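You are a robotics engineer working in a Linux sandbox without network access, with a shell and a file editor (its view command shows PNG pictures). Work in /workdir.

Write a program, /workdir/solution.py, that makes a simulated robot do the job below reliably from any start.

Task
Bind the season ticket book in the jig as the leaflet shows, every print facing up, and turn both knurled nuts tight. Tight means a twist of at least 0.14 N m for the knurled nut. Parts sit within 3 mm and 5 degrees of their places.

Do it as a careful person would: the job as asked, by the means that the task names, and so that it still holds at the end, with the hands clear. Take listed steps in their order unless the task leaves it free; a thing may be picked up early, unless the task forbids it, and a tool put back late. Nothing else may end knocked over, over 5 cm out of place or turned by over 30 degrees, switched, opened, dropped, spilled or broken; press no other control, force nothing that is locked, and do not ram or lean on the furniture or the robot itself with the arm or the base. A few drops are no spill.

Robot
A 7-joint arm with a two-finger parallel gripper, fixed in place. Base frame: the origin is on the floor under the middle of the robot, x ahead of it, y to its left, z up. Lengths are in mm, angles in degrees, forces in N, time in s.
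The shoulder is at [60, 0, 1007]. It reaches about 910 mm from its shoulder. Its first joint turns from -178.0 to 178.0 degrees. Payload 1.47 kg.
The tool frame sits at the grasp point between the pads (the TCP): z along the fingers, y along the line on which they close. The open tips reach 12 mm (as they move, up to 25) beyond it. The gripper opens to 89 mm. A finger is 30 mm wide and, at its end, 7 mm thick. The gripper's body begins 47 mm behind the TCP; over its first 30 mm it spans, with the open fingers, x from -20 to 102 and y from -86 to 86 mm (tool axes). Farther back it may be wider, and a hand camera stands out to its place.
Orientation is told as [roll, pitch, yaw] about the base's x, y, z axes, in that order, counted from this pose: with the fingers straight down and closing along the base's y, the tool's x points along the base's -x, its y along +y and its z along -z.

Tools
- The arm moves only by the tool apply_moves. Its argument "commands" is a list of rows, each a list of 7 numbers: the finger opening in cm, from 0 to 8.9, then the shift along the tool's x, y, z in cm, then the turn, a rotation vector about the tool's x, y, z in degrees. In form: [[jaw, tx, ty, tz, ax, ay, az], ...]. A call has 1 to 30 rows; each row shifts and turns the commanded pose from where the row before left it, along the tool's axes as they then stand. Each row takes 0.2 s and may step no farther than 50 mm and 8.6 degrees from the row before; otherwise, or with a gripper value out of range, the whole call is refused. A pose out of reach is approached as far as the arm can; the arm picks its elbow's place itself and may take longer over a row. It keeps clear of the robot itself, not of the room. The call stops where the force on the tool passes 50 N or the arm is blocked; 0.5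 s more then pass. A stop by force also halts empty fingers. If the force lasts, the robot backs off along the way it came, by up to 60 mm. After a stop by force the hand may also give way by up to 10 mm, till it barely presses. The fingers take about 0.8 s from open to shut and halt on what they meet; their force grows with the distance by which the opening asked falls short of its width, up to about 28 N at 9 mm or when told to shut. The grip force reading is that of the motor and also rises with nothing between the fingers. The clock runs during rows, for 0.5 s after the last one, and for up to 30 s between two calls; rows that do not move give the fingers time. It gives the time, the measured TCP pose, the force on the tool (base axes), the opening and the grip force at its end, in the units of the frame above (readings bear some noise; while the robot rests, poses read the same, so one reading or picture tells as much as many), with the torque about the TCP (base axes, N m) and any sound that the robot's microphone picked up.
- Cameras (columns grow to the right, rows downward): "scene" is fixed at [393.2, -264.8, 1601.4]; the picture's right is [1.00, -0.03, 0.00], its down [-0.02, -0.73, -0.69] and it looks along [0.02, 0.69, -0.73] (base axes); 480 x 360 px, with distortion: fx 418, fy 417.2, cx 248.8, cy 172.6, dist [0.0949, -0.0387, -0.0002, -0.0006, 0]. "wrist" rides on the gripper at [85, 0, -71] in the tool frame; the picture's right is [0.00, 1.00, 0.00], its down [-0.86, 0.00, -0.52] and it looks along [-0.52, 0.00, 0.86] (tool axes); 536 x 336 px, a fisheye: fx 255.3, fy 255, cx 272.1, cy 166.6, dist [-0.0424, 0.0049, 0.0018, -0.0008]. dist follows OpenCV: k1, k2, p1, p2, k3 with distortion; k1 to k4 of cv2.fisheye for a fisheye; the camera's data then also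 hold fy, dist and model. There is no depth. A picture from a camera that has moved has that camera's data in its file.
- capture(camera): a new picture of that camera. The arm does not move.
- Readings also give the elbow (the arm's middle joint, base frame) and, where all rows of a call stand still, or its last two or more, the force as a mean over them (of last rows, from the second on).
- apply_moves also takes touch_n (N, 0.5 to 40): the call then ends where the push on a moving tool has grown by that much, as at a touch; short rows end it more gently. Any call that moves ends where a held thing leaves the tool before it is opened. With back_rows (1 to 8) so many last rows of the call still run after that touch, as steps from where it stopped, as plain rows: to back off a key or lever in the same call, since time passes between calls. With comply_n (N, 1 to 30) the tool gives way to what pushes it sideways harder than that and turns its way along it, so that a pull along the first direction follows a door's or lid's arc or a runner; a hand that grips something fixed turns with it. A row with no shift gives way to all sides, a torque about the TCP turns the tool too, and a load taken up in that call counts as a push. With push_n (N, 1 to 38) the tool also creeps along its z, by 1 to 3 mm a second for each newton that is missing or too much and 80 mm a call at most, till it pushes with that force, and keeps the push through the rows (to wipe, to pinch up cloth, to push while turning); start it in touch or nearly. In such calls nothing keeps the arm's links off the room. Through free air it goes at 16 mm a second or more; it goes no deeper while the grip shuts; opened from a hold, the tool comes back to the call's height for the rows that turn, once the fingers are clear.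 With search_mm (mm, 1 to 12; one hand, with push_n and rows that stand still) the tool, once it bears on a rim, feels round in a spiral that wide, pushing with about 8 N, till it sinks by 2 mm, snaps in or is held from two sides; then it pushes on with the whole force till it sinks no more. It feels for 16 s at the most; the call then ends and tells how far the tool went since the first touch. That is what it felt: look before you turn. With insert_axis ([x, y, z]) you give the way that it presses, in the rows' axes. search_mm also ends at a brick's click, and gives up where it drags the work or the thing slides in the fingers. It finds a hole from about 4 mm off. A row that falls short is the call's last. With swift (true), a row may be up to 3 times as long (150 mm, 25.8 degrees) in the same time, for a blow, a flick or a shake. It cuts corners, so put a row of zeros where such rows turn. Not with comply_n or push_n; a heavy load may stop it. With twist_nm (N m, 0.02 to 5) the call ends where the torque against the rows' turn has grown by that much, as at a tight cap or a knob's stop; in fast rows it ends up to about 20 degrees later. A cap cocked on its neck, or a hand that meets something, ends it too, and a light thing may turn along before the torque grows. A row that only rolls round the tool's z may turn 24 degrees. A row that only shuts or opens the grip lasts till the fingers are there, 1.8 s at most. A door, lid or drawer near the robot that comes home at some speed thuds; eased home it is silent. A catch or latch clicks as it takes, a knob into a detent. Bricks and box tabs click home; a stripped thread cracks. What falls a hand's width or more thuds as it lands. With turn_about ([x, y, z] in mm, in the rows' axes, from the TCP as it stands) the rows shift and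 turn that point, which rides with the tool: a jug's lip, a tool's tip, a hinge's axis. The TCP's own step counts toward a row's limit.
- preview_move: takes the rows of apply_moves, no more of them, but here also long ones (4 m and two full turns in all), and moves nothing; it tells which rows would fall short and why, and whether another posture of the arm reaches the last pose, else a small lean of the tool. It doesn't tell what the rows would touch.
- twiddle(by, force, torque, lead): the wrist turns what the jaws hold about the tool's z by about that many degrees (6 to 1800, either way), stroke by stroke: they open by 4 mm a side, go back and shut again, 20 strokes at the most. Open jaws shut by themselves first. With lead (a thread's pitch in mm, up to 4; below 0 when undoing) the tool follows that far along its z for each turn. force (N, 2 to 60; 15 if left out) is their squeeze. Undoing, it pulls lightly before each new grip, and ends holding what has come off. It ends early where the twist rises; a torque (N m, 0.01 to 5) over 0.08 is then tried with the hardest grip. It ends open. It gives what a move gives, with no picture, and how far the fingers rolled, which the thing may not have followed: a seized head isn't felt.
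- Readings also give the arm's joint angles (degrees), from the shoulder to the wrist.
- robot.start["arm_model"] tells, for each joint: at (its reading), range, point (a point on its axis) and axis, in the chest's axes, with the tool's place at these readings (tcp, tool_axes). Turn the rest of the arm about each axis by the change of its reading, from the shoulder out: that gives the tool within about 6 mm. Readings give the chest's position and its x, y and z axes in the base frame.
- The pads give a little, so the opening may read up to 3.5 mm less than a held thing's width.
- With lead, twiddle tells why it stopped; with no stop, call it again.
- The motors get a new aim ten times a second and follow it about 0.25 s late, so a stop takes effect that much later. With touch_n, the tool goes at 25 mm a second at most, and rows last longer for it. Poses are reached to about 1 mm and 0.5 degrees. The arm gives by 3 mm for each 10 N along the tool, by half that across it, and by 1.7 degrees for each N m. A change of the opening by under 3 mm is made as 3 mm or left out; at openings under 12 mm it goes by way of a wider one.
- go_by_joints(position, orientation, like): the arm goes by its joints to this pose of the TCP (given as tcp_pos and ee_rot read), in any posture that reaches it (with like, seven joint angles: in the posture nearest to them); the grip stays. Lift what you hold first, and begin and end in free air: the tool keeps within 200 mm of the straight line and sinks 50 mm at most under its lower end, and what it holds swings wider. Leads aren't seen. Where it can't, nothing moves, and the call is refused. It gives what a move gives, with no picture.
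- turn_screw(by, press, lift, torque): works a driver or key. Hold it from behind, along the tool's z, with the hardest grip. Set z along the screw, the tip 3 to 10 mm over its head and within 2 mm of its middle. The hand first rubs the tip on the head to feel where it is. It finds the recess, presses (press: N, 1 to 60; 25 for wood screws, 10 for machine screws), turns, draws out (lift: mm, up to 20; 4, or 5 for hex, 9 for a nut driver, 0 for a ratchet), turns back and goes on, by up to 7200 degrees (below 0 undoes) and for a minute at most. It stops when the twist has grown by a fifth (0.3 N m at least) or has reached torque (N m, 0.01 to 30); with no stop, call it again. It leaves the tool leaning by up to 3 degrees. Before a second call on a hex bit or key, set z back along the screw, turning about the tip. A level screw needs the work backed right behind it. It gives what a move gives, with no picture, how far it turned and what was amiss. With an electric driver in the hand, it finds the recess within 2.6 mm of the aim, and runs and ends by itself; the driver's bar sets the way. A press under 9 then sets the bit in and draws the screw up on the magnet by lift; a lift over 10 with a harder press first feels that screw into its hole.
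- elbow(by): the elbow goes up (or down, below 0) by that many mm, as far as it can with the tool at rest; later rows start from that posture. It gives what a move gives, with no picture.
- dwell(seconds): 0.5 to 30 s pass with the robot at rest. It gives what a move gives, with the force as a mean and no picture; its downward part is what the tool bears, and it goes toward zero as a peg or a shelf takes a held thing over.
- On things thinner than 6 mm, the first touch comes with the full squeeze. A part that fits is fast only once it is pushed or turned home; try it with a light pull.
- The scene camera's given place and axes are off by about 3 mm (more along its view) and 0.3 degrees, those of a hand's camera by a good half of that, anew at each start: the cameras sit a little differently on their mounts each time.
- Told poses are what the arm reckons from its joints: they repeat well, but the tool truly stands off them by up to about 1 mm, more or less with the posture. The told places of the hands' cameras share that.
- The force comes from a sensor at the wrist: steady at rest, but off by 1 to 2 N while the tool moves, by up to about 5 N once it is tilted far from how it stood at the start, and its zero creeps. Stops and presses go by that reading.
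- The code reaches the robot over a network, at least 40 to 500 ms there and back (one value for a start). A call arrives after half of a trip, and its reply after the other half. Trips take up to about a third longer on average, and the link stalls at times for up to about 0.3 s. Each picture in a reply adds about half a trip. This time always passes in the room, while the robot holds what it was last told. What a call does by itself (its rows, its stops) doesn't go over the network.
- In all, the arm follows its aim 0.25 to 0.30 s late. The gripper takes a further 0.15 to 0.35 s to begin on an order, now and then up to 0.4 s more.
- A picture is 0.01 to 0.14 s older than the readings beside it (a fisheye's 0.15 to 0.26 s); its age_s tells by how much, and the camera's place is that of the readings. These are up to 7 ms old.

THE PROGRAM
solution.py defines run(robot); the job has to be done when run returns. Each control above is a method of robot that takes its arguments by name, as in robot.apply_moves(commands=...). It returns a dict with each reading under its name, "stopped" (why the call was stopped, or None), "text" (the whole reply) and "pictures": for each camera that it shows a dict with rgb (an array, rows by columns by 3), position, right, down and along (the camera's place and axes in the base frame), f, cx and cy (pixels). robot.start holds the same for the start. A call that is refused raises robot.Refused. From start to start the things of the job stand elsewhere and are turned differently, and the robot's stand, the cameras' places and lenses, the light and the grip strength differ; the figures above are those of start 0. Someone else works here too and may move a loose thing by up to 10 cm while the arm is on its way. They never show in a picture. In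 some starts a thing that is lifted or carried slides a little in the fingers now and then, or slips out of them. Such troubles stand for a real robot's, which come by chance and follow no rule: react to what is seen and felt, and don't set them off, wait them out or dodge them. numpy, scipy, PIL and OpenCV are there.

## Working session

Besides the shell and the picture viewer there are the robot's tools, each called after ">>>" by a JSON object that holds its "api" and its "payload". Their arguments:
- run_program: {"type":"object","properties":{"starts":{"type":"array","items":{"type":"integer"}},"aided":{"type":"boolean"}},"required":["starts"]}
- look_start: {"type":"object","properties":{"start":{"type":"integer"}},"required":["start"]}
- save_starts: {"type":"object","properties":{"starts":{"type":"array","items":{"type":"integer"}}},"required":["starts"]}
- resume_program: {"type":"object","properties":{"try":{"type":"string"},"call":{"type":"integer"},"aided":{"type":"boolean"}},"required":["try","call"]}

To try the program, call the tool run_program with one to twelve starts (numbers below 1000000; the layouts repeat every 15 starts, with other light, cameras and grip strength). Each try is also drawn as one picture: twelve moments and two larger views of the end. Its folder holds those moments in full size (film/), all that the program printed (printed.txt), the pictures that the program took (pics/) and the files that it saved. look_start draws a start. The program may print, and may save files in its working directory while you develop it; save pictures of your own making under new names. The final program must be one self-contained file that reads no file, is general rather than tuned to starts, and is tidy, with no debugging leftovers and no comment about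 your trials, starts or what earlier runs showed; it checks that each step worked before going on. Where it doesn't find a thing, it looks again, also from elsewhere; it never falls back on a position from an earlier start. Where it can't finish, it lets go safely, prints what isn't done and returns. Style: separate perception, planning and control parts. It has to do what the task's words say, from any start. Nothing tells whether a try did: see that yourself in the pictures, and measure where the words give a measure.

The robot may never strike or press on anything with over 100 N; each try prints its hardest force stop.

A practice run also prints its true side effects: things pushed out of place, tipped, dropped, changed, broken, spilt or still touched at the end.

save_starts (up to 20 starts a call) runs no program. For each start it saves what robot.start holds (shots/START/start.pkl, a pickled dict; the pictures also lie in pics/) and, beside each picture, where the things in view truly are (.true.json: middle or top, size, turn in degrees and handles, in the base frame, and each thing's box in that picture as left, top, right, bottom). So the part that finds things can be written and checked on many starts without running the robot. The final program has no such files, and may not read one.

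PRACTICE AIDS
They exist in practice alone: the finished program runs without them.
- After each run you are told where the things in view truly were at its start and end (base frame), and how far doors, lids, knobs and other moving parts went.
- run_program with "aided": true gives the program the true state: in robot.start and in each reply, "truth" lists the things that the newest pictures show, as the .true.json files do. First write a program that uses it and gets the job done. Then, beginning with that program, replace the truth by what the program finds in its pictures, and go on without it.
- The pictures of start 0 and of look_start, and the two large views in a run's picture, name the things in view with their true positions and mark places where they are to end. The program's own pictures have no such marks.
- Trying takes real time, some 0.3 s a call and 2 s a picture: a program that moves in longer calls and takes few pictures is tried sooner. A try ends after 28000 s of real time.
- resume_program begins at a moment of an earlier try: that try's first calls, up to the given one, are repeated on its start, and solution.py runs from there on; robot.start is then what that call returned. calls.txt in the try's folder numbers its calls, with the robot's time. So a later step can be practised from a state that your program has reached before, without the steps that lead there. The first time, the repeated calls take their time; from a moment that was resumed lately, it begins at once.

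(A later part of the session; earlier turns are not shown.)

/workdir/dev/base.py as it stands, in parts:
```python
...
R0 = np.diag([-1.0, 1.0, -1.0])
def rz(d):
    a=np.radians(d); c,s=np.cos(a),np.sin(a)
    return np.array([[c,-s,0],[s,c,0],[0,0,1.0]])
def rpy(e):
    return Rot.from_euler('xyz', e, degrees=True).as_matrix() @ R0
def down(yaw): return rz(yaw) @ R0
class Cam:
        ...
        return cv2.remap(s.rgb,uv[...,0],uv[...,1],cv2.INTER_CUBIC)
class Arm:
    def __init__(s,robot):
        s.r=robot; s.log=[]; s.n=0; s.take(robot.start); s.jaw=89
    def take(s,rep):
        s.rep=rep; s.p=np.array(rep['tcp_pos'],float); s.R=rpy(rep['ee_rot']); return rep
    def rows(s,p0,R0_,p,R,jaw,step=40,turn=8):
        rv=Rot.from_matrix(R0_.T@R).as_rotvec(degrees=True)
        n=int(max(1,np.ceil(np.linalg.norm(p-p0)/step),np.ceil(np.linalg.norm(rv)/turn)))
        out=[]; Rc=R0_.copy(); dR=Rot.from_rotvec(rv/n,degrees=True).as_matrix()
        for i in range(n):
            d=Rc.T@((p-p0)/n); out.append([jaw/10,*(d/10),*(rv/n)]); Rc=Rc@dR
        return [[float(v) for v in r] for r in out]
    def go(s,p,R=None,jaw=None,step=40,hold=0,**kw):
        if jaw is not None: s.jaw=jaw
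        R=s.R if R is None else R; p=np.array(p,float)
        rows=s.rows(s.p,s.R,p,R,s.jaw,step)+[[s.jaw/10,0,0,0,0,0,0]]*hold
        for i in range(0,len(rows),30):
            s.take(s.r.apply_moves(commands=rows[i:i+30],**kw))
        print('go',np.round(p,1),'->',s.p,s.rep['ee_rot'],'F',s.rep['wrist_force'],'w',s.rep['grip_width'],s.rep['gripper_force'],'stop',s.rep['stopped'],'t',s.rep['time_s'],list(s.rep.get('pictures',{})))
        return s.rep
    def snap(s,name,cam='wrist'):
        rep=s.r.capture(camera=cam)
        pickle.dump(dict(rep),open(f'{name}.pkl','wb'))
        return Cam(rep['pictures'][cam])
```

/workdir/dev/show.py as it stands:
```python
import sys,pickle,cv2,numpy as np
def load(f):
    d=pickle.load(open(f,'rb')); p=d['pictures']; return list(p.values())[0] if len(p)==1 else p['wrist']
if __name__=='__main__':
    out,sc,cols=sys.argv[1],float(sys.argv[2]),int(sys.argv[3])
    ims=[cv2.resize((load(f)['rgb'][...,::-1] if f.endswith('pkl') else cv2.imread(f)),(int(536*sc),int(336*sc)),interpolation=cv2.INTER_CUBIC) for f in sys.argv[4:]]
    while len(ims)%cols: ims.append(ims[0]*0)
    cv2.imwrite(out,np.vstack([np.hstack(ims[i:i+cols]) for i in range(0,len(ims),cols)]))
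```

>>> {"api": "run_program", "payload": {"starts": [0]}}

```text
start 0: the program ran to its end; ended at 97 s after 80 calls; force stops 0; side effects: none; picture: runs/004_start0/film.png
truly, at the start (base frame, mm): back cover middle [284.0, 500.0, 776.0], turned 13.0 degrees; green ticket pad middle [532.0, 367.0, 758.0], turned -42.0 degrees; orange ticket pad middle [-9.0, 687.0, 758.0], turned -45.0 degrees; blue ticket pad middle [717.0, 319.0, 758.0], turned -42.0 degrees; black divider middle [599.0, 186.0, 756.0], turned -42.0 degrees; pink ticket pad middle [115.0, 810.0, 758.0], turned -45.0 degrees; yellow ticket pad middle [474.0, 302.0, 758.0], turned -42.0 degrees; purple ticket pad middle [111.0, 567.0, 758.0], turned -45.0 degrees; white divider middle [51.0, 746.0, 756.0], turned -45.0 degrees; front cover middle [659.0, 254.0, 756.0], turned -42.0 degrees; binding strap middle [235.0, 689.0, 756.0], turned -45.0 degrees; knurled nut middle [355.0, 349.0, 745.0], turned 116.0 degrees; knurled nut middle [394.0, 397.0, 745.0], turned -77.0 degrees; ribbed board middle [113.0, 688.0, 747.0], turned -45.0 degrees
truly, at the end (base frame, mm): back cover middle [284.0, 500.0, 776.0], turned 13.0 degrees; green ticket pad middle [532.0, 367.0, 758.0], turned -42.0 degrees; blue ticket pad middle [717.0, 319.0, 758.0], turned -42.0 degrees; black divider middle [599.0, 186.0, 756.0], turned -42.0 degrees; yellow ticket pad middle [474.0, 302.0, 758.0], turned -42.0 degrees; purple ticket pad middle [111.0, 567.0, 758.0], turned -45.0 degrees; front cover middle [659.0, 254.0, 756.0], turned -42.0 degrees; knurled nut middle [355.0, 349.0, 745.0], turned 116.0 degrees; knurled nut middle [394.0, 397.0, 745.0], turned -77.0 degrees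; ribbed board middle [596.0, 310.0, 747.0], turned -42.0 degrees; ribbed board middle [113.0, 688.0, 747.0], turned -45.0 degrees; box leaflet middle [715.0, 538.0, 873.0], turned 135.0 degrees
 73.7 []
raw [2, 0, 0, 0.2, 0, 0, 0] 20 {'touch_n': 2} d [-0.07  0.24 14.3 ] [309.7 410.6 765.3] [-0.1, 0.0, -45.0] F [-0.7, -0.1, 0.5] w 20.0 0.0 stopped in row 9: the force on the tool changed by as much as was asked; the commanded pose now lies on the row's line, as far along as the tool got 76.1

raw [2, 0, 0, 0, 0, 0, 0] 3 {} d [-0.    0.14 -0.  ] [309.8 410.7 765.3] [-0.1, 0.0, -45.0] F [-0.6, 0.2, 0.0] w 20.0 0.1 None 77.3
go [310. 410. 780.] -> [310.8 409.8 780.4] [-0.1, 0.0, -45.0] F [-0.2, 0.3, 0.3] w 20.0 0.0 stop None t 78.1 []
go [310. 410. 780.] -> [309.1 409.8 780.2] [-0.1, 0.0, -45.0] F [-0.5, 0.6, -0.4] w 12.0 0.2 stop None t 79.7 []
raw [1.2, 0, 0, 0.2, 0, 0, 0] 20 {'touch_n': 2} d [-0.    0.17 14.9 ] [309.2 409.9 765.3] [-0.1, 0.0, -45.0] F [-0.2, 0.1, 0.5] w 12.0 0.1 stopped in row 9: the force on the tool changed by as much as was asked; the commanded pose now lies on the row's line, as far along as the tool got 82.1

raw [1.2, 0, 0, 0, 0, 0, 0] 3 {} d [ 0.    0.14 -0.  ] [309.3 410.  765.3] [-0.1, 0.0, -45.0] F [-0.3, 0.4, -0.2] w 12.0 0.0 None 83.3
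go [310. 410. 780.] -> [309.8 409.2 779.8] [-0.1, 0.0, -45.0] F [-0.4, 0.3, -0.3] w 12.0 0.1 stop None t 84.1 []
go [310. 410. 780.] -> [310.1 410.2 780.1] [-0.1, 0.0, -45.0] F [-0.5, 0.4, -0.3] w 6.0 0.1 stop None t 85.8 []
raw [0.6, 0, 0, 0.2, 0, 0, 0] 20 {'touch_n': 2} d [ 0.14  0.59 15.2 ] [310.4 410.7 764.9] [-0.1, 0.0, -45.0] F [-0.5, -0.4, 0.4] w 6.0 0.1 stopped in row 10: the force on the tool changed by as much as was asked; the commanded pose now lies on the row's line, as far along as the tool got 88.3

raw [0.6, 0, 0, 0, 0, 0, 0] 3 {} d [ 0.07  0.07 -0.  ] [310.4 410.8 764.9] [-0.1, 0.0, -45.0] F [-0.1, 0.0, 0.1] w 6.0 0.1 None 89.5
go [310. 410. 780.] -> [309.5 409.  779.5] [0.1, 0.0, -45.0] F [-0.2, -0.1, -0.3] w 6.0 0.1 stop None t 90.3 []
go [310. 410. 780.] -> [310.6 410.7 780.9] [0.2, 0.0, -44.9] F [-0.1, 0.4, -0.3] w 0.0 22.6 stop None t 92.0 []
raw [0, 0, 0, 0.2, 0, 0, 0] 20 {'touch_n': 2} d [-0.    0.37 16.4 ] [310.9 411.  764.5] [0.1, 0.1, -44.9] F [-0.4, 0.1, 0.4] w 0.0 23.1 stopped in row 10: the force on the tool changed by as much as was asked; the commanded pose now lies on the row's line, as far along as the tool got 94.5

raw [0, 0, 0, 0, 0, 0, 0] 3 {} d [-0.07 -0.07 -0.  ] [310.9 410.9 764.5] [0.2, 0.1, -44.9] F [-0.5, 0.3, -0.1] w 0.0 22.6 None 95.7
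go [310. 410. 780.] -> [309.6 409.6 780.1] [0.2, 0.0, -44.9] F [-0.1, 0.2, 0.1] w 0.0 22.8 stop None t 96.5 []
```

```bash
cd /workdir; sed 's/stopped in row \([0-9]*\).*got/TOUCH\1/' runs/004_start0/printed.txt | grep -v '^$' | cut -c1-220 | head -90
```

```text
go [330. 410. 900.] -> [330.8 410.4 900.6] [-0.3, 0.1, -45.1] F [0.3, 0.5, 0.1] w 88.8 0.0 stop None t 2.0 []
raw [8.9, 0, 0, 0, 0, 0, 0] 1 {} d [ 0.14 -0.57  0.1 ] [330.3 410.1 900.5] [-0.2, 0.0, -45.0] F [0.2, 0.2, -0.4] w 88.8 0.1 None 2.8
raw [8.9, 0, 0, 0, 0, 0, 0] 1 {} d [0. 0. 0.] [330.3 410.1 900.5] [-0.2, 0.0, -45.0] F [0.0, 0.1, -0.5] w 88.8 0.0 None 3.5
raw [8.9, 0, 0, 0, 0, 0, 0] 1 {} d [0. 0. 0.] [330.3 410.1 900.5] [-0.2, 0.0, -45.0] F [0.2, 0.1, -0.2] w 88.8 0.1 None 4.3
[330.3 410.1 900.5] [-0.2, 0.0, -45.0]
raw [8.9, 0.02, 0, 0, 0, 0, 0] 2 {} d [0. 0. 0.] [330.3 410.1 900.5] [-0.2, 0.0, -45.0] F [0.0, 0.0, -0.1] w 88.8 0.1 None 6.9
raw [8.9, 0.02, 0, 0, 0, 0, 0] 2 {} d [0. 0. 0.] [330.3 410.1 900.5] [-0.2, 0.0, -45.0] F [-0.1, 0.1, -0.3] w 88.8 0.1 None 7.8
raw [8.9, 0.02, 0, 0, 0, 0, 0] 2 {} d [ 0.99 -0.71  0.1 ] [329.1 410.3 900.4] [-0.2, 0.0, -45.0] F [0.1, 0.3, 0.1] w 88.8 0.0 None 8.8
raw [8.9, 0.05, 0, 0, 0, 0, 0] 2 {} d [0.42 0.71 0.3 ] [329.3 411.1 900.1] [-0.3, 0.0, -45.0] F [0.1, 0.1, -0.2] w 88.8 0.1 None 9.8
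raw [8.9, 0.05, 0, 0, 0, 0, 0] 2 {} d [ 0.  -0.  -0.1] [329.3 411.1 900.2] [-0.2, 0.0, -45.0] F [0.0, 0.1, -0.4] w 88.8 0.0 None 10.8
raw [8.9, -0.05, 0, 0, 0, 0, 0] 2 {} d [0. 0. 0.] [329.3 411.1 900.2] [-0.2, 0.0, -45.0] F [0.2, 0.2, -0.2] w 88.8 0.1 None 11.8
raw [8.9, -0.05, 0, 0, 0, 0, 0] 2 {} d [-0.57 -0.71 -0.1 ] [329.2 410.2 900.3] [-0.2, 0.0, -45.0] F [0.1, 0.4, -0.7] w 88.8 0.1 None 12.8
raw [8.9, 0.1, 0, 0, 0, 0, 0] 2 {} d [0.85 0.99 0.1 ] [329.3 411.5 900.2] [-0.2, 0.0, -45.0] F [-0.3, 0.1, -0.1] w 88.8 0.1 None 13.7
raw [8.9, -0.1, 0, 0, 0, 0, 0] 2 {} d [-0.71 -0.99 -0.2 ] [329.1 410.3 900.4] [-0.2, 0.0, -45.0] F [-0.1, 0.2, -0.1] w 88.8 0.0 None 14.7
raw [8.9, 0.3, 0, 0, 0, 0, 0] 2 {} d [2.69 0.   0.1 ] [327.2 412.2 900.3] [-0.2, 0.0, -45.0] F [-0.2, 0.2, -0.2] w 88.8 0.1 None 15.7
raw [8.9, -0.3, 0, 0, 0, 0, 0] 2 {} d [-3.25  0.    0.3 ] [329.5 409.9 900. ] [-0.2, 0.0, -45.0] F [0.1, 0.2, 0.1] w 88.8 0.2 None 16.7
raw [8.9, 0, 0.02, 0, 0, 0, 0] 2 {} d [ 0.21 -0.07 -0.1 ] [329.3 410.  900.1] [-0.2, 0.0, -45.0] F [-0.1, 0.2, -0.4] w 88.8 0.0 None 17.7
raw [8.9, 0, 0.02, 0, 0, 0, 0] 2 {} d [ 0.78  1.06 -0.2 ] [329.5 411.3 900.3] [-0.2, 0.0, -45.0] F [0.2, 0.3, 0.0] w 88.8 0.1 None 18.7
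raw [8.9, 0, 0.05, 0, 0, 0, 0] 2 {} d [-0.14 -0.   -0.1 ] [329.6 411.2 900.4] [-0.2, 0.0, -45.0] F [0.1, 0.5, 0.0] w 88.8 0.0 None 19.7
raw [8.9, 0, -0.05, 0, 0, 0, 0] 2 {} d [ 0.07 -0.07  0.1 ] [329.5 411.2 900.3] [-0.2, 0.0, -45.0] F [0.1, 0.2, 0.0] w 88.8 0.1 None 20.7
raw [8.9, 0, -0.05, 0, 0, 0, 0] 2 {} d [-0.92 -0.64 -0.2 ] [329.7 410.1 900.5] [-0.2, 0.0, -45.0] F [0.1, 0.7, -0.4] w 88.8 0.0 None 21.7
raw [8.9, 0, 0.1, 0, 0, 0, 0] 2 {} d [0.78 0.64 0.3 ] [329.6 411.1 900.2] [-0.2, 0.0, -45.0] F [0.3, 0.3, -0.2] w 88.8 0.1 None 22.7
raw [8.9, 0, -0.1, 0, 0, 0, 0] 2 {} d [-0.64 -0.78 -0.1 ] [329.5 410.1 900.3] [-0.2, 0.0, -45.0] F [0.4, 0.1, -0.2] w 88.8 0.0 None 23.6
raw [8.9, 0, 0, 0, 0, 0, 0.1] 2 {} d [0.07 0.07 0.1 ] [329.5 410.2 900.2] [-0.2, 0.0, -45.0] F [0.3, 0.0, -0.1] w 88.8 0.1 None 24.6
raw [8.9, 0, 0, 0, 0, 0, 0.1] 2 {} d [ 0.  -0.  -0.1] [329.5 410.2 900.3] [-0.2, 0.0, -45.0] F [0.1, -0.1, -0.3] w 88.8 0.0 None 25.6
raw [8.9, 0, 0, 0, 0, 0, 0.3] 2 {} d [0. 0. 0.] [329.5 410.2 900.3] [-0.2, 0.0, -45.5] F [-0.1, -0.1, -0.3] w 88.8 0.0 None 26.6
raw [8.9, 0, 0, 0, 0, 0, -0.3] 2 {} d [0. 0. 0.] [329.5 410.2 900.3] [-0.2, 0.0, -45.5] F [0.1, -0.1, -0.4] w 88.8 0.0 None 27.6
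raw [8.9, 0, 0, 0, 0, 0, -0.3] 2 {} d [ 0.07 -0.07  0.  ] [329.4 410.2 900.3] [-0.2, 0.0, -45.0] F [0.0, 0.0, -0.3] w 88.8 0.0 None 28.6
raw [8.9, 0, 0, 0, 0, 0, 1] 2 {} d [-0.07  0.07 -0.  ] [329.5 410.2 900.3] [-0.2, 0.0, -45.8] F [0.0, 0.5, -0.2] w 88.8 0.0 None 29.6
raw [8.9, 0, 0, 0, 0, 0, -1] 2 {} d [ 0.07 -0.07  0.1 ] [329.4 410.2 900.2] [-0.2, 0.0, -45.0] F [0.1, 0.1, 0.0] w 88.8 0.0 None 30.6
go [310. 410. 780.] -> [310.2 410.3 779.8] [0.2, 0.1, -45.0] F [0.3, 0.2, 0.0] w 88.8 0.1 stop None t 32.8 []
raw [8.9, 0, 0, 0.2, 0, 0, 0] 20 {'touch_n': 2} d [-0.19  0.33 27.4 ] [310.6 410.5 752.4] [0.2, 0.1, -45.0] F [-0.1, 0.3, 0.3] w 88.8 0.0 TOUCH16 36.5
time_s: 36.5
tcp_pos: [310.6, 410.5, 752.4]
ee_rot: [0.2, 0.1, -45.0]
wrist_force: [-0.1, 0.3, 0.3]
moment: [-0.03, -0.02, 0.0]
grip_width: 88.8
gripper_force: 0.0
joint angles: [65.6, 23.5, -6.7, 126.3, 5.4, 30.3, -80.3]
elbow: [134.0, 147.0, 1254.9]
joints allow a turn about the tool's z of: [270.0, -140.0]
chest position: [-0.0, 0.0, 1006.9]
chest axes: [[1.0, 0.0, 0.0], [0.0, 1.0, 0.0], [0.0, 0.0, 1.0]]
TOUCH16
raw [8.9, 0, 0, 0, 0, 0, 0] 3 {} d [0. 0. 0.] [310.6 410.5 752.4] [0.2, 0.1, -45.0] F [-0.1, 0.2, 0.1] w 88.8 0.0 None 37.6
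go [310. 410. 780.] -> [309.6 410.3 779.4] [-0.1, 0.0, -45.0] F [-0.2, 0.2, -0.2] w 88.8 0.1 stop None t 39.2 []
go [310. 410. 780.] -> [309.8 409.4 780.4] [-0.1, 0.0, -45.0] F [-0.7, 0.0, -0.3] w 70.0 0.0 stop None t 41.6 []
raw [7, 0, 0, 0.2, 0, 0, 0] 20 {'touch_n': 2} d [ 0.21  0.53 21.6 ] [310.  409.9 758.8] [0.0, 0.0, -45.0] F [-0.3, -0.1, 0.6] w 70.0 0.1 TOUCH13 44.8
raw [7, 0, 0, 0, 0, 0, 0] 3 {} d [0.   0.14 0.  ] [310.1 410.  758.8] [0.0, 0.0, -45.0] F [0.0, -0.2, 0.2] w 70.0 0.0 None 46.0
go [310. 410. 780.] -> [309.9 408.9 779.1] [-0.1, 0.0, -45.0] F [-0.4, 0.4, -0.3] w 70.0 0.0 stop None t 46.7 []
go [310. 410. 780.] -> [309.8 410.8 780.8] [-0.1, 0.0, -45.0] F [-0.2, 0.3, -0.2] w 60.0 0.1 stop None t 48.4 []
raw [6, 0, 0, 0.2, 0, 0, 0] 20 {'touch_n': 2} d [ 0.57  0.6  19.6 ] [309.8 411.6 761.2] [-0.1, 0.0, -45.0] F [-0.1, 0.1, 0.4] w 60.0 0.0 TOUCH12 51.4
raw [6, 0, 0, 0, 0, 0, 0] 3 {} d [-0.85 -0.71  0.1 ] [309.9 410.5 761.1] [-0.1, 0.0, -45.0] F [-0.1, 0.4, -0.3] w 60.0 0.0 None 52.5
go [310. 410. 780.] -> [310.2 409.9 780.3] [0.2, 0.0, -45.0] F [0.1, 0.7, -0.2] w 60.0 0.0 stop None t 53.3 []
go [310. 410. 780.] -> [310.5 409.6 780.2] [0.2, 0.0, -45.0] F [-0.3, 0.5, -0.2] w 52.0 0.1 stop None t 55.0 []
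raw [5.2, 0, 0, 0.2, 0, 0, 0] 20 {'touch_n': 2} d [ 0.99  0.36 17.6 ] [310.1 410.6 762.6] [0.2, 0.1, -45.0] F [0.1, 0.3, 0.5] w 52.0 0.7 TOUCH11 57.7
raw [5.2, 0, 0, 0, 0, 0, 0] 3 {} d [0. 0. 0.] [310.1 410.6 762.6] [0.2, 0.1, -45.0] F [-0.2, 0.3, -0.1] w 52.0 0.1 None 58.9
go [310. 410. 780.] -> [309.3 409.4 779.6] [-0.2, -0.3, -45.0] F [-0.1, 0.3, -0.5] w 52.0 0.1 stop None t 59.7 []
go [310. 410. 780.] -> [310.3 410.4 780. ] [0.2, 0.0, -45.0] F [0.0, 0.4, -0.3] w 40.0 0.2 stop None t 61.4 []
raw [4, 0, 0, 0.2, 0, 0, 0] 20 {'touch_n': 2} d [-0.07  0.3  16.  ] [310.6 410.6 764. ] [0.2, 0.1, -45.0] F [-0.1, 0.1, 0.1] w 40.0 0.1 TOUCH10 63.9
raw [4, 0, 0, 0, 0, 0, 0] 3 {} d [0. 0. 0.] [310.6 410.6 764. ] [0.2, 0.1, -45.0] F [-0.2, 0.3, 0.0] w 40.0 0.1 None 65.1
go [310. 410. 780.] -> [310.1 409.9 780.5] [0.1, 0.0, -45.0] F [-0.4, -0.3, -0.2] w 40.0 0.1 stop None t 65.9 []
go [310. 410. 780.] -> [309.9 409.7 780.2] [0.1, 0.0, -45.0] F [-0.3, 0.2, 0.0] w 30.0 0.0 stop None t 67.6 []
raw [3, 0, 0, 0.2, 0, 0, 0] 20 {'touch_n': 2} d [ 0.42  0.26 15.4 ] [309.8 410.2 764.8] [0.0, 0.0, -45.0] F [-0.5, -0.1, 0.4] w 30.0 0.1 TOUCH9 70.0
raw [3, 0, 0, 0, 0, 0, 0] 3 {} d [0.   0.14 0.  ] [309.9 410.3 764.8] [0.1, 0.0, -45.0] F [-0.5, 0.3, 0.1] w 30.0 0.1 None 71.2
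go [310. 410. 780.] -> [309.9 409.2 780.4] [-0.1, 0.0, -45.0] F [-0.3, 0.8, 0.4] w 30.0 0.1 stop None t 72.0 []
go [310. 410. 780.] -> [309.5 410.5 779.6] [-0.1, 0.0, -45.0] F [-0.5, 0.0, -0.1] w 20.0 0.0 stop None t 73.7 []
raw [2, 0, 0, 0.2, 0, 0, 0] 20 {'touch_n': 2} d [-0.07  0.24 14.3 ] [309.7 410.6 765.3] [-0.1, 0.0, -45.0] F [-0.7, -0.1, 0.5] w 20.0 0.0 TOUCH9 76.1
raw [2, 0, 0, 0, 0, 0, 0] 3 {} d [-0.    0.14 -0.  ] [309.8 410.7 765.3] [-0.1, 0.0, -45.0] F [-0.6, 0.2, 0.0] w 20.0 0.1 None 77.3
go [310. 410. 780.] -> [310.8 409.8 780.4] [-0.1, 0.0, -45.0] F [-0.2, 0.3, 0.3] w 20.0 0.0 stop None t 78.1 []
go [310. 410. 780.] -> [309.1 409.8 780.2] [-0.1, 0.0, -45.0] F [-0.5, 0.6, -0.4] w 12.0 0.2 stop None t 79.7 []
raw [1.2, 0, 0, 0.2, 0, 0, 0] 20 {'touch_n': 2} d [-0.    0.17 14.9 ] [309.2 409.9 765.3] [-0.1, 0.0, -45.0] F [-0.2, 0.1, 0.5] w 12.0 0.1 TOUCH9 82.1
raw [1.2, 0, 0, 0, 0, 0, 0] 3 {} d [ 0.    0.14 -0.  ] [309.3 410.  765.3] [-0.1, 0.0, -45.0] F [-0.3, 0.4, -0.2] w 12.0 0.0 None 83.3
go [310. 410. 780.] -> [309.8 409.2 779.8] [-0.1, 0.0, -45.0] F [-0.4, 0.3, -0.3] w 12.0 0.1 stop None t 84.1 []
go [310. 410. 780.] -> [310.1 410.2 780.1] [-0.1, 0.0, -45.0] F [-0.5, 0.4, -0.3] w 6.0 0.1 stop None t 85.8 []
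raw [0.6, 0, 0, 0.2, 0, 0, 0] 20 {'touch_n': 2} d [ 0.14  0.59 15.2 ] [310.4 410.7 764.9] [-0.1, 0.0, -45.0] F [-0.5, -0.4, 0.4] w 6.0 0.1 TOUCH10 88.3
raw [0.6, 0, 0, 0, 0, 0, 0] 3 {} d [ 0.07  0.07 -0.  ] [310.4 410.8 764.9] [-0.1, 0.0, -45.0] F [-0.1, 0.0, 0.1] w 6.0 0.1 None 89.5
go [310. 410. 780.] -> [309.5 409.  779.5] [0.1, 0.0, -45.0] F [-0.2, -0.1, -0.3] w 6.0 0.1 stop None t 90.3 []
go [310. 410. 780.] -> [310.6 410.7 780.9] [0.2, 0.0, -44.9] F [-0.1, 0.4, -0.3] w 0.0 22.6 stop None t 92.0 []
raw [0, 0, 0, 0.2, 0, 0, 0] 20 {'touch_n': 2} d [-0.    0.37 16.4 ] [310.9 411.  764.5] [0.1, 0.1, -44.9] F [-0.4, 0.1, 0.4] w 0.0 23.1 TOUCH10 94.5
raw [0, 0, 0, 0, 0, 0, 0] 3 {} d [-0.07 -0.07 -0.  ] [310.9 410.9 764.5] [0.2, 0.1, -44.9] F [-0.5, 0.3, -0.1] w 0.0 22.6 None 95.7
go [310. 410. 780.] -> [309.6 409.6 780.1] [0.2, 0.0, -44.9] F [-0.1, 0.2, 0.1] w 0.0 22.8 stop None t 96.5 []
```

```bash
cd /workdir/dev; python3 - <<'E'
s=open('base.py').read()
i=s.index('class Arm')
s=s[:i]+'''class Arm:
    def __init__(s,robot):
        s.r=robot; s.take(robot.start); s.jaw=robot.start['grip_width']; s.cp=s.p.copy(); s.cR=s.R.copy()
    def take(s,rep):
        s.rep=rep; s.p=np.array(rep['tcp_pos'],float); s.R=rpy(rep['ee_rot']); return rep
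    def rows(s,p0,R0_,p,R,jaw,step=40,turn=8):
        rv=Rot.from_matrix(R0_.T@R).as_rotvec(degrees=True)
        n=int(max(1,np.ceil(np.linalg.norm(p-p0)/step),np.ceil(np.linalg.norm(rv)/turn)))
        out=[]; Rc=R0_.copy(); dR=Rot.from_rotvec(rv/n,degrees=True).as_matrix()
        for i in range(n):
            d=Rc.T@((p-p0)/n); out.append([jaw/10,*(d/10),*(rv/n)]); Rc=Rc@dR
        return [[float(v) for v in r] for r in out]
    def go(s,p=None,R=None,jaw=None,step=40,hold=1,quiet=False,**kw):
        if jaw is not None: s.jaw=jaw
        R=s.cR if R is None else R; p=s.cp if p is None else np.array(p,float)
        rows=s.rows(s.cp,s.cR,p,R,s.jaw,step)+[[s.jaw/10,0,0,0,0,0,0]]*hold
        for i in range(0,len(rows),30):
            s.take(s.r.apply_moves(commands=rows[i:i+30],**kw))
            if s.rep['stopped']: break
        if s.rep['stopped']:
            d=p-s.cp; L=np.linalg.norm(d)
            if L>1e-6 and np.abs(R-s.cR).max()<1e-3: s.cp=s.cp+d/L*((s.p-s.cp)@d/L)
            else: s.cp=s.p.copy(); s.cR=s.R.copy()
        else: s.cp=p.copy(); s.cR=R.copy()
        if not quiet: print('go',np.round(p,1),'->',s.p,np.round(s.p-p,1),s.rep['ee_rot'],'F',s.rep['wrist_force'],s.rep['moment'],'w',s.rep['grip_width'],s.rep['gripper_force'],'stop',(s.rep['stopped'] or '')[:60],'t',s.rep['time_s'],{k:v for k,v in s.rep.items() if 'sound' in k or 'heard' in k})
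        return s.rep
    def snap(s,name,cam='wrist'):
        rep=s.r.capture(camera=cam)
        d=dict(rep); d['p']=s.p; d['R']=s.R; d['joints']=s.rep['joint angles']; d['w']=s.rep['grip_width']
        pickle.dump(d,open(f'{name}.pkl','wb'))
        return Cam(rep['pictures'][cam])
'''
open('base.py','w').write(s)
E
cat > e3.py <<'E'
def run(robot):
    a=Arm(robot)
    G=np.array([532,367,0.])
    a.go([450,400,900],down(-42))
    k=0
    for yaw,z,dx in [(-42,850,0),(-42,810,0),(-42,785,0),(-42,785,50),(48,800,30),(48,850,0),(138,850,0),(138,810,0),(138,785,0),(138,785,50)]:
        if abs(yaw-Rot.from_matrix(a.cR@R0).as_euler('xyz',degrees=True)[2])>5:
            a.go([a.cp[0],a.cp[1],860]); 
            if yaw==138: 
                print(robot.go_by_joints(position=[500,340,880],orientation=[0,0,138])['text']); a.take(robot.dwell(seconds=0.5)); a.cp=np.array([500,340,880.]); a.cR=down(138)
        a.go(G+[0,0,z]+rz(yaw)@[dx,0,0],down(yaw),hold=2); a.snap(f'g{k}'); k+=1
    a.go([450,400,900])
    print(robot.go_by_joints(position=[400,400,900],orientation=[0,0,0])['text']); a.take(robot.dwell(seconds=0.5)); a.cp=np.array([400,400,900.]); a.cR=down(0)
    N=np.array([394,397,0.])
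    for z,dx in [(800,0),(770,0),(770,40),(770,75)]:
        a.go(N+[0,0,z]+rz(-45)@[dx,-0,0],down(-45),hold=2); a.snap(f'n{k}'); k+=1
    a.go([400,400,900])
    B=np.array([284,500,0.])
    for yaw,z,dx in [(13,850,0),(13,820,0),(13,820,40),(-30,830,0),(60,830,0)]:
        a.go([a.cp[0],a.cp[1],860])
        a.go(B+[0,0,860]+rz(yaw)@[dx,0,0],down(yaw))
        a.go(B+[0,0,z]+rz(yaw)@[dx,0,0],down(yaw),hold=2); a.snap(f'b{k}'); k+=1
    a.go([a.cp[0],a.cp[1],880])
    S=np.array([225,675,0.])
    for yaw,z,dx in [(-45,850,0),(-45,790,0)]:
        a.go(S+[0,0,z]+rz(yaw)@[dx,0,0],down(yaw),hold=2); a.snap(f's{k}'); k+=1
    a.go([a.cp[0],a.cp[1],880])
E
cat base.py e3.py > ../solution.py
```

```text
(no output)
```

>>> {"api": "run_program", "payload": {"starts": [0], "aided": true}}

```text
start 0: the program ran to its end; ended at 72 s after 63 calls; force stops 0; side effects: none; picture: runs/005_start0/film.png
truly, at the start (base frame, mm): back cover middle [284.0, 500.0, 776.0], turned 13.0 degrees; green ticket pad middle [532.0, 367.0, 758.0], turned -42.0 degrees; orange ticket pad middle [-9.0, 687.0, 758.0], turned -45.0 degrees; blue ticket pad middle [717.0, 319.0, 758.0], turned -42.0 degrees; black divider middle [599.0, 186.0, 756.0], turned -42.0 degrees; pink ticket pad middle [115.0, 810.0, 758.0], turned -45.0 degrees; yellow ticket pad middle [474.0, 302.0, 758.0], turned -42.0 degrees; purple ticket pad middle [111.0, 567.0, 758.0], turned -45.0 degrees; white divider middle [51.0, 746.0, 756.0], turned -45.0 degrees; front cover middle [659.0, 254.0, 756.0], turned -42.0 degrees; binding strap middle [235.0, 689.0, 756.0], turned -45.0 degrees; knurled nut middle [355.0, 349.0, 745.0], turned 116.0 degrees; knurled nut middle [394.0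, 397.0, 745.0], turned -77.0 degrees; ribbed board middle [113.0, 688.0, 747.0], turned -45.0 degrees
truly, at the end (base frame, mm): back cover middle [284.0, 500.0, 776.0], turned 13.0 degrees; green ticket pad middle [567.0, 351.0, 757.0], turned -26.0 degrees; orange ticket pad middle [-9.0, 687.0, 758.0], turned -45.0 degrees; blue ticket pad middle [717.0, 319.0, 758.0], turned -42.0 degrees; black divider middle [599.0, 186.0, 756.0], turned -42.0 degrees; pink ticket pad middle [115.0, 810.0, 758.0], turned -45.0 degrees; yellow ticket pad middle [474.0, 302.0, 758.0], turned -42.0 degrees; purple ticket pad middle [111.0, 567.0, 758.0], turned -45.0 degrees; white divider middle [51.0, 746.0, 756.0], turned -45.0 degrees; front cover middle [668.0, 248.0, 756.0], turned -47.0 degrees; binding strap middle [235.0, 689.0, 756.0], turned -45.0 degrees; knurled nut middle [355.0, 349.0, 745.0], turned 116.0 degrees; knurled nut middle [394.0, 397.0, 745.0], turned -77.0 degrees; ribbed board middle [113.0, 688.0, 747.0], turned -45.0 degrees; ticket book leaflet middle [322.0, 898.0, 873.0], turned -52.0 degrees; teal box right front ear middle [549.0, 923.0, 741.0], turned to -0.0 degrees (shut 90.0, open 0.0)
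truly, parts that move: teal box right front ear turns from 90 (shut) to 0 (open) degrees: -0 at the start, -0 to -0 on the way, -0 at the end
-0.3, 0.7, -0.2] [-0.1, -0.04, 0.0] w 88.8 0.1 stop  t 46.0 {}
go [284. 500. 850.] -> [283.8 499.8 849.5] [-0.2 -0.2 -0.5] [0.0, 0.0, 13.0] F [-0.2, 0.2, 0.2] [-0.03, -0.03, 0.0] w 88.8 0.1 stop  t 47.2 {}
go [284. 500. 860.] -> [283.8 499.7 859.7] [-0.2 -0.3 -0.3] [0.0, 0.0, 13.0] F [0.0, 0.0, 0.0] [0.0, 0.0, 0.0] w 88.8 0.1 stop  t 48.4 {}
go [284. 500. 860.] -> [283.8 499.8 859.6] [-0.2 -0.2 -0.4] [0.0, 0.0, 13.0] F [0.0, 0.0, -0.1] [0.01, 0.0, 0.0] w 88.8 0.0 stop  t 49.4 {}
go [284. 500. 820.] -> [284.5 500.2 819.8] [ 0.5  0.2 -0.2] [0.0, 0.0, 13.0] F [-0.3, 0.4, -0.1] [-0.05, -0.05, 0.0] w 88.8 0.1 stop  t 50.6 {}
go [284. 500. 860.] -> [283.7 500.  860. ] [-0.3  0.   0. ] [0.0, -0.1, 13.0] F [0.0, 0.0, 0.0] [0.01, 0.01, 0.0] w 88.8 0.0 stop  t 51.7 {}
go [323. 509. 860.] -> [323.3 508.9 859.4] [ 0.3 -0.1 -0.6] [0.0, 0.0, 13.0] F [-0.3, 0.3, -0.2] [-0.04, -0.04, 0.0] w 88.8 0.0 stop  t 52.8 {}
go [323. 509. 820.] -> [323.1 509.3 819.5] [ 0.1  0.3 -0.5] [0.0, 0.0, 13.0] F [-0.3, 0.5, -0.1] [-0.06, -0.05, 0.0] w 88.8 0.2 stop  t 54.0 {}
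go [323. 509. 860.] -> [323.6 509.  860.1] [0.6 0.  0.1] [0.1, -0.1, 13.0] F [-0.2, 0.5, -0.3] [-0.08, -0.03, 0.0] w 88.8 0.0 stop  t 55.1 {}
go [284. 500. 860.] -> [284.3 500.1 859.5] [ 0.3  0.1 -0.5] [-0.1, 0.2, -30.0] F [0.0, 0.4, -0.1] [-0.05, -0.01, 0.0] w 88.8 0.0 stop  t 57.1 {}
go [284. 500. 830.] -> [284.  500.  829.7] [ 0.   0.  -0.3] [-0.1, 0.2, -30.0] F [-0.5, 0.6, -0.9] [-0.08, -0.07, 0.0] w 88.8 0.1 stop  t 58.3 {}
go [284. 500. 860.] -> [284.8 500.1 859.7] [ 0.8  0.1 -0.3] [0.0, 0.2, -30.0] F [-0.2, 0.2, -0.3] [-0.02, -0.03, 0.0] w 88.8 0.0 stop  t 59.4 {}
go [284. 500. 860.] -> [283.7 499.6 859.6] [-0.3 -0.4 -0.4] [-0.3, 0.1, 60.2] F [-0.1, 0.2, -0.3] [-0.03, -0.01, 0.0] w 88.8 0.1 stop  t 62.5 {}
go [284. 500. 830.] -> [284.  500.1 829.7] [ 0.   0.1 -0.3] [-0.2, 0.1, 60.1] F [0.1, 0.2, -0.3] [-0.03, 0.01, 0.0] w 88.8 0.1 stop  t 63.7 {}
go [284. 500. 880.] -> [283.9 500.  880.1] [-0.1  0.   0.1] [0.1, 0.0, 60.0] F [-0.4, 0.3, -0.4] [-0.04, -0.05, -0.01] w 88.8 0.0 stop  t 65.0 {}
go [225. 675. 850.] -> [225.1 674.9 850.1] [ 0.1 -0.1  0.1] [0.2, -0.1, -44.9] F [-0.1, 0.3, -0.4] [-0.05, -0.02, 0.0] w 88.8 0.0 stop  t 68.8 {}
go [225. 675. 790.] -> [225.8 675.3 790.5] [0.8 0.3 0.5] [0.3, -0.1, -44.9] F [-0.1, 0.4, -0.5] [-0.05, -0.02, 0.0] w 88.8 0.2 stop  t 70.3 {}
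go [225. 675. 880.] -> [225.  675.4 880.8] [0.  0.4 0.8] [0.3, 0.0, -44.9] F [-0.4, 0.3, -0.1] [-0.03, -0.05, 0.0] w 88.8 0.2 stop  t 71.8 {}
```

```bash
cd /workdir; cut -c1-200 runs/005_start0/printed.txt | head -60; python3 dev/show.py v/a.png 1.3 3 runs/005_start0/g[0-9].pkl; python3 - <<'E'
import pickle,glob
for k in range(10):
    d=pickle.load(open(f'/workdir/runs/005_start0/g{k}.pkl','rb'))
    print(k,[(t['name'],t['centre'],t['yaw'],t['tilt']) for t in d['truth'] if t['name'][:5] in('green','front')])
E
```

```text
go [450. 400. 900.] -> [450.5 399.6 900.7] [ 0.5 -0.4  0.7] [-0.2, -0.2, -42.1] F [0.2, 0.4, -0.4] [-0.06, 0.03, 0.0] w 88.8 0.0 stop  t 2.6 {}
go [532. 367. 850.] -> [532.  366.6 850.2] [ 0.  -0.4  0.2] [-0.2, -0.2, -42.1] F [0.5, 0.0, -0.4] [0.01, 0.08, 0.0] w 88.8 0.1 stop  t 4.2 {}
go [532. 367. 810.] -> [531.7 366.9 810. ] [-0.3 -0.1  0. ] [-0.2, -0.2, -42.1] F [-0.4, 0.3, -0.3] [-0.04, -0.06, 0.0] w 88.8 0.2 stop  t 5.4 {}
go [532. 367. 785.] -> [531.8 366.9 785.1] [-0.2 -0.1  0.1] [-0.2, -0.2, -42.1] F [0.1, 0.5, -0.2] [-0.06, 0.02, 0.0] w 88.8 0.1 stop  t 6.7 {}
go [569.2 333.5 785. ] -> [568.7 333.8 785.4] [-0.5  0.3  0.4] [-0.2, -0.2, -42.1] F [-0.4, 0.3, -0.1] [-0.05, -0.04, 0.0] w 88.8 0.0 stop  t 8.2 {}
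go [569.2 333.5 860. ] -> [569.4 333.8 860.4] [0.2 0.3 0.4] [-0.2, -0.2, -42.1] F [-0.2, 0.2, 0.0] [-0.02, -0.02, 0.0] w 88.8 0.1 stop  t 9.5 {}
go [552.1 389.3 800. ] -> [551.5 388.7 800.1] [-0.6 -0.6  0.1] [-0.2, 0.0, 48.1] F [-0.7, 0.6, -0.3] [-0.09, -0.1, 0.0] w 88.8 0.0 stop  t 12.8 {}
go [532. 367. 850.] -> [531.7 367.  850.3] [-0.3  0.   0.3] [-0.2, -0.1, 48.1] F [0.1, 0.5, 0.1] [-0.08, 0.01, 0.0] w 88.8 0.0 stop  t 14.3 {}
go [532. 367. 860.] -> [531.8 366.4 860.4] [-0.2 -0.6  0.4] [-0.2, -0.1, 48.1] F [-0.2, 0.1, -0.1] [-0.02, -0.02, 0.0] w 88.8 0.0 stop  t 15.4 {}
time_s: 21.0
tcp_pos: [500.3, 339.9, 879.5]
ee_rot: [0.3, 0.0, 137.9]
wrist_force: [-0.2, 0.3, -0.4]
moment: [-0.05, -0.02, 0.0]
grip_width: 88.8
gripper_force: 0.0
joint angles: [55.9, 22.8, -20.7, 103.4, 9.5, 55.7, 73.5]
elbow: [163.9, 121.2, 1258.0]
chest position: [-0.0, 0.0, 1006.9]
chest axes: [[1.0, 0.0, 0.0], [0.0, 1.0, 0.0], [0.0, 0.0, 1.0]]
go [532. 367. 850.] -> [532.5 366.9 850.1] [ 0.5 -0.1  0.1] [0.0, 0.0, 137.9] F [0.1, -0.3, -0.3] [0.05, 0.01, 0.0] w 88.8 0.0 stop  t 23.5 {}
go [532. 367. 810.] -> [531.5 366.7 809.7] [-0.5 -0.3 -0.3] [0.0, 0.0, 137.9] F [0.1, 0.4, -0.4] [-0.06, 0.02, 0.0] w 88.8 0.1 stop  t 24.8 {}
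go [532. 367. 785.] -> [532.1 367.  784.9] [ 0.1  0.  -0.1] [0.0, 0.0, 137.9] F [-0.2, 0.4, -0.2] [-0.05, -0.02, 0.0] w 88.8 0.2 stop  t 26.0 {}
go [494.8 400.5 785. ] -> [494.4 400.4 785.4] [-0.4 -0.1  0.4] [0.0, 0.0, 137.9] F [0.1, 0.1, -0.2] [0.0, 0.01, 0.01] w 88.8 0.0 stop  t 27.5 {}
go [450. 400. 900.] -> [449.6 399.7 900.2] [-0.4 -0.3  0.2] [0.0, 0.1, 137.9] F [0.1, -0.2, -0.6] [0.04, 0.01, 0.0] w 88.8 0.0 stop  t 29.3 {}
time_s: 33.9
tcp_pos: [399.8, 399.7, 900.1]
ee_rot: [-0.1, -0.1, 0.2]
wrist_force: [0.1, 0.3, -0.6]
moment: [-0.05, 0.02, 0.0]
grip_width: 88.8
gripper_force: 0.0
joint angles: [1.2, 22.9, 54.2, 109.6, -21.9, 58.6, -115.2]
elbow: [201.1, 45.0, 1265.0]
chest position: [-0.0, 0.0, 1006.9]
chest axes: [[1.0, 0.0, 0.0], [0.0, 1.0, 0.0], [0.0, 0.0, 1.0]]
go [394. 397. 800.] -> [393.9 397.4 799.9] [-0.1  0.4 -0.1] [-0.1, 0.0, -44.9] F [0.1, 0.6, -0.3] [-0.08, 0.02, 0.0] w 88.8 0.0 stop  t 37.1 {}
go [394. 397. 770.] -> [394.3 396.8 769.9] [ 0.3 -0.2 -0.1] [-0.1, 0.0, -44.8] F [0.0, 0.2, -0.3] [-0.02, 0.0, -0.01] w 88.8 0.0 stop  t 38.4 {}
go [422.3 368.7 770. ] -> [422.7 368.7 769.6] [ 0.4 -0.  -0.4] [-0.1, 0.0, -44.8] F [-0.2, 0.2, 0.0] [-0.03, -0.03, -0.01] w 88.8 0.0 stop  t 39.7 {}
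go [447. 344. 770.] -> [446.9 343.9 769.8] [-0.1 -0.1 -0.2] [-0.1, 0.0, -44.8] F [-0.1, 0.3, -0.1] [-0.03, -0.02, 0.0] w 88.8 0.0 stop  t 41.0 {}
go [400. 400. 900.] -> [400.1 400.6 899.6] [ 0.1  0.6 -0.4] [-0.1, -0.2, -44.8] F [0.0, 0.1, 0.0] [-0.01, 0.0, -0.01] w 88.8 0.1 stop  t 42.7 {}
go [400. 400. 860.] -> [399.8 400.1 859.6] [-0.2  0.1 -0.4] [-0.1, -0.1, -44.8] F [0.0, 0.7, 0.0] [-0.1, -0.02, 0.01] w 88.8 0.1 stop  t 43.7 {}
go [284. 500. 860.] -> [284.5 500.3 859.7] [ 0.5  0.3 -0.3] [0.0, 0.0, 13.1] F [-0.3, 0.7, -0.2] [-0.1, -0.04, 0.0] w 88.8 0.1 stop  t 46.0 {}
go [284. 500. 850.] -> [283.8 499.8 849.5] [-0.2 -0.2 -0.5] [0.0, 0.0, 13.0] F [-0.2, 0.2, 0.2] [-0.03, -0.03, 0.0] w 88.8 0.1 stop  t 47.2 {}
go [284. 500. 860.] -> [283.8 499.7 859.7] [-0.2 -0.3 -0.3] [0.0, 0.0, 13.0] F [0.0, 0.0, 0.0] [0.0, 0.0, 0.0] w 88.8 0.1 stop  t 48.4 {}
go [284. 500. 860.] -> [283.8 499.8 859.6] [-0.2 -0.2 -0.4] [0.0, 0.0, 13.0] F [0.0, 0.0, -0.1] [0.01, 0.0, 0.0] w 88.8 0.0 stop  t 49.4 {}
go [284. 500. 820.] -> [284.5 500.2 819.8] [ 0.5  0.2 -0.2] [0.0, 0.0, 13.0] F [-0.3, 0.4, -0.1] [-0.05, -0.05, 0.0] w 88.8 0.1 stop  t 50.6 {}
go [284. 500. 860.] -> [283.7 500.  860. ] [-0.3  0.   0. ] [0.0, -0.1, 13.0] F [0.0, 0.0, 0.0] [0.01, 0.01, 0.0] w 88.8 0.0 stop  t 51.7 {}
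go [323. 509. 860.] -> [323.3 508.9 859.4] [ 0.3 -0.1 -0.6] [0.0, 0.0, 13.0] F [-0.3, 0.3, -0.2] [-0.04, -0.04, 0.0] w 88.8 0.0 stop  t 52.8 {}
go [323. 509. 820.] -> [323.1 509.3 819.5] [ 0.1  0.3 -0.5] [0.0, 0.0, 13.0] F [-0.3, 0.5, -0.1] [-0.06, -0.05, 0.0] w 88.8 0.2 stop  t 54.0 {}
go [323. 509. 860.] -> [323.6 509.  860.1] [0.6 0.  0.1] [0.1, -0.1, 13.0] F [-0.2, 0.5, -0.3] [-0.08, -0.03, 0.0] w 88.8 0.0 stop  t 55.1 {}
go [284. 500. 860.] -> [284.3 500.1 859.5] [ 0.3  0.1 -0.5] [-0.1, 0.2, -30.0] F [0.0, 0.4, -0.1] [-0.05, -0.01, 0.0] w 88.8 0.0 stop  t 57.1 {}
go [284. 500. 830.] -> [284.  500.  829.7] [ 0.   0.  -0.3] [-0.1, 0.2, -30.0] F [-0.5, 0.6, -0.9] [-0.08, -0.07, 0.0] w 88.8 0.1 stop  t 58.3 {}
go [284. 500. 860.] -> [284.8 500.1 859.7] [ 0.8  0.1 -0.3] [0.0, 0.2, -30.0] F [-0.2, 0.2, -0.3] [-0.02, -0.03, 0.0] w 88.8 0.0 stop  t 59.4 {}
go [284. 500. 860.] -> [283.7 499.6 859.6] [-0.3 -0.4 -0.4] [-0.3, 0.1, 60.2] F [-0.1, 0.2, -0.3] [-0.03, -0.01, 0.0] w 88.8 0.1 stop  t 62.5 {}
go [284. 500. 830.] -> [284.  500.1 829.7] [ 0.   0.1 -0.3] [-0.2, 0.1, 60.1] F [0.1, 0.2, -0.3] [-0.03, 0.01, 0.0] w 88.8 0.1 stop  t 63.7 {}
go [284. 500. 880.] -> [283.9 500.  880.1] [-0.1  0.   0.1] [0.1, 0.0, 60.0] F [-0.4, 0.3, -0.4] [-0.04, -0.05, -0.01] w 88.8 0.0 stop  t 65.0 {}
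go [225. 675. 850.] -> [225.1 674.9 850.1] [ 0.1 -0.1  0.1] [0.2, -0.1, -44.9] F [-0.1, 0.3, -0.4] [-0.05, -0.02, 0.0] w 88.8 0.0 stop  t 68.8 {}
go [225. 675. 790.] -> [225.8 675.3 790.5] [0.8 0.3 0.5] [0.3, -0.1, -44.9] F [-0.1, 0.4, -0.5] [-0.05, -0.02, 0.0] w 88.8 0.2 stop  t 70.3 {}
go [225. 675. 880.] -> [225.  675.4 880.8] [0.  0.4 0.8] [0.3, 0.0, -44.9] F [-0.4, 0.3, -0.1] [-0.03, -0.05, 0.0] w 88.8 0.2 stop  t 71.8 {}
0 [('green ticket pad', [532.0, 367.0, 758.0], -42.0, 0), ('front cover', [659.0, 254.0, 756.0], -42.0, 0)]
1 [('green ticket pad', [532.0, 367.0, 758.0], -42.0, 0), ('front cover', [659.0, 254.0, 756.0], -42.0, 0)]
2 [('green ticket pad', [532.0, 367.0, 758.0], -42.0, 0), ('front cover', [659.0, 254.0, 756.0], -42.0, 0)]
3 [('green ticket pad', [532.0, 367.0, 758.0], -42.0, 0), ('front cover', [659.0, 254.0, 756.0], -42.0, 0)]
4 [('green ticket pad', [532.0, 367.0, 758.0], -42.0, 0), ('front cover', [659.0, 254.0, 756.0], -42.0, 0)]
5 [('green ticket pad', [532.0, 367.0, 758.0], -42.0, 0), ('front cover', [659.0, 254.0, 756.0], -42.0, 0)]
6 [('green ticket pad', [532.0, 367.0, 758.0], -42.0, 0), ('front cover', [659.0, 254.0, 756.0], -42.0, 0)]
7 [('green ticket pad', [532.0, 367.0, 758.0], -42.0, 0), ('front cover', [659.0, 254.0, 756.0], -42.0, 0)]
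8 [('green ticket pad', [532.0, 367.0, 758.0], -42.0, 0), ('front cover', [659.0, 254.0, 756.0], -42.0, 0)]
9 [('green ticket pad', [532.0, 367.0, 758.0], -42.0, 0), ('front cover', [659.0, 254.0, 756.0], -42.0, 0)]
```

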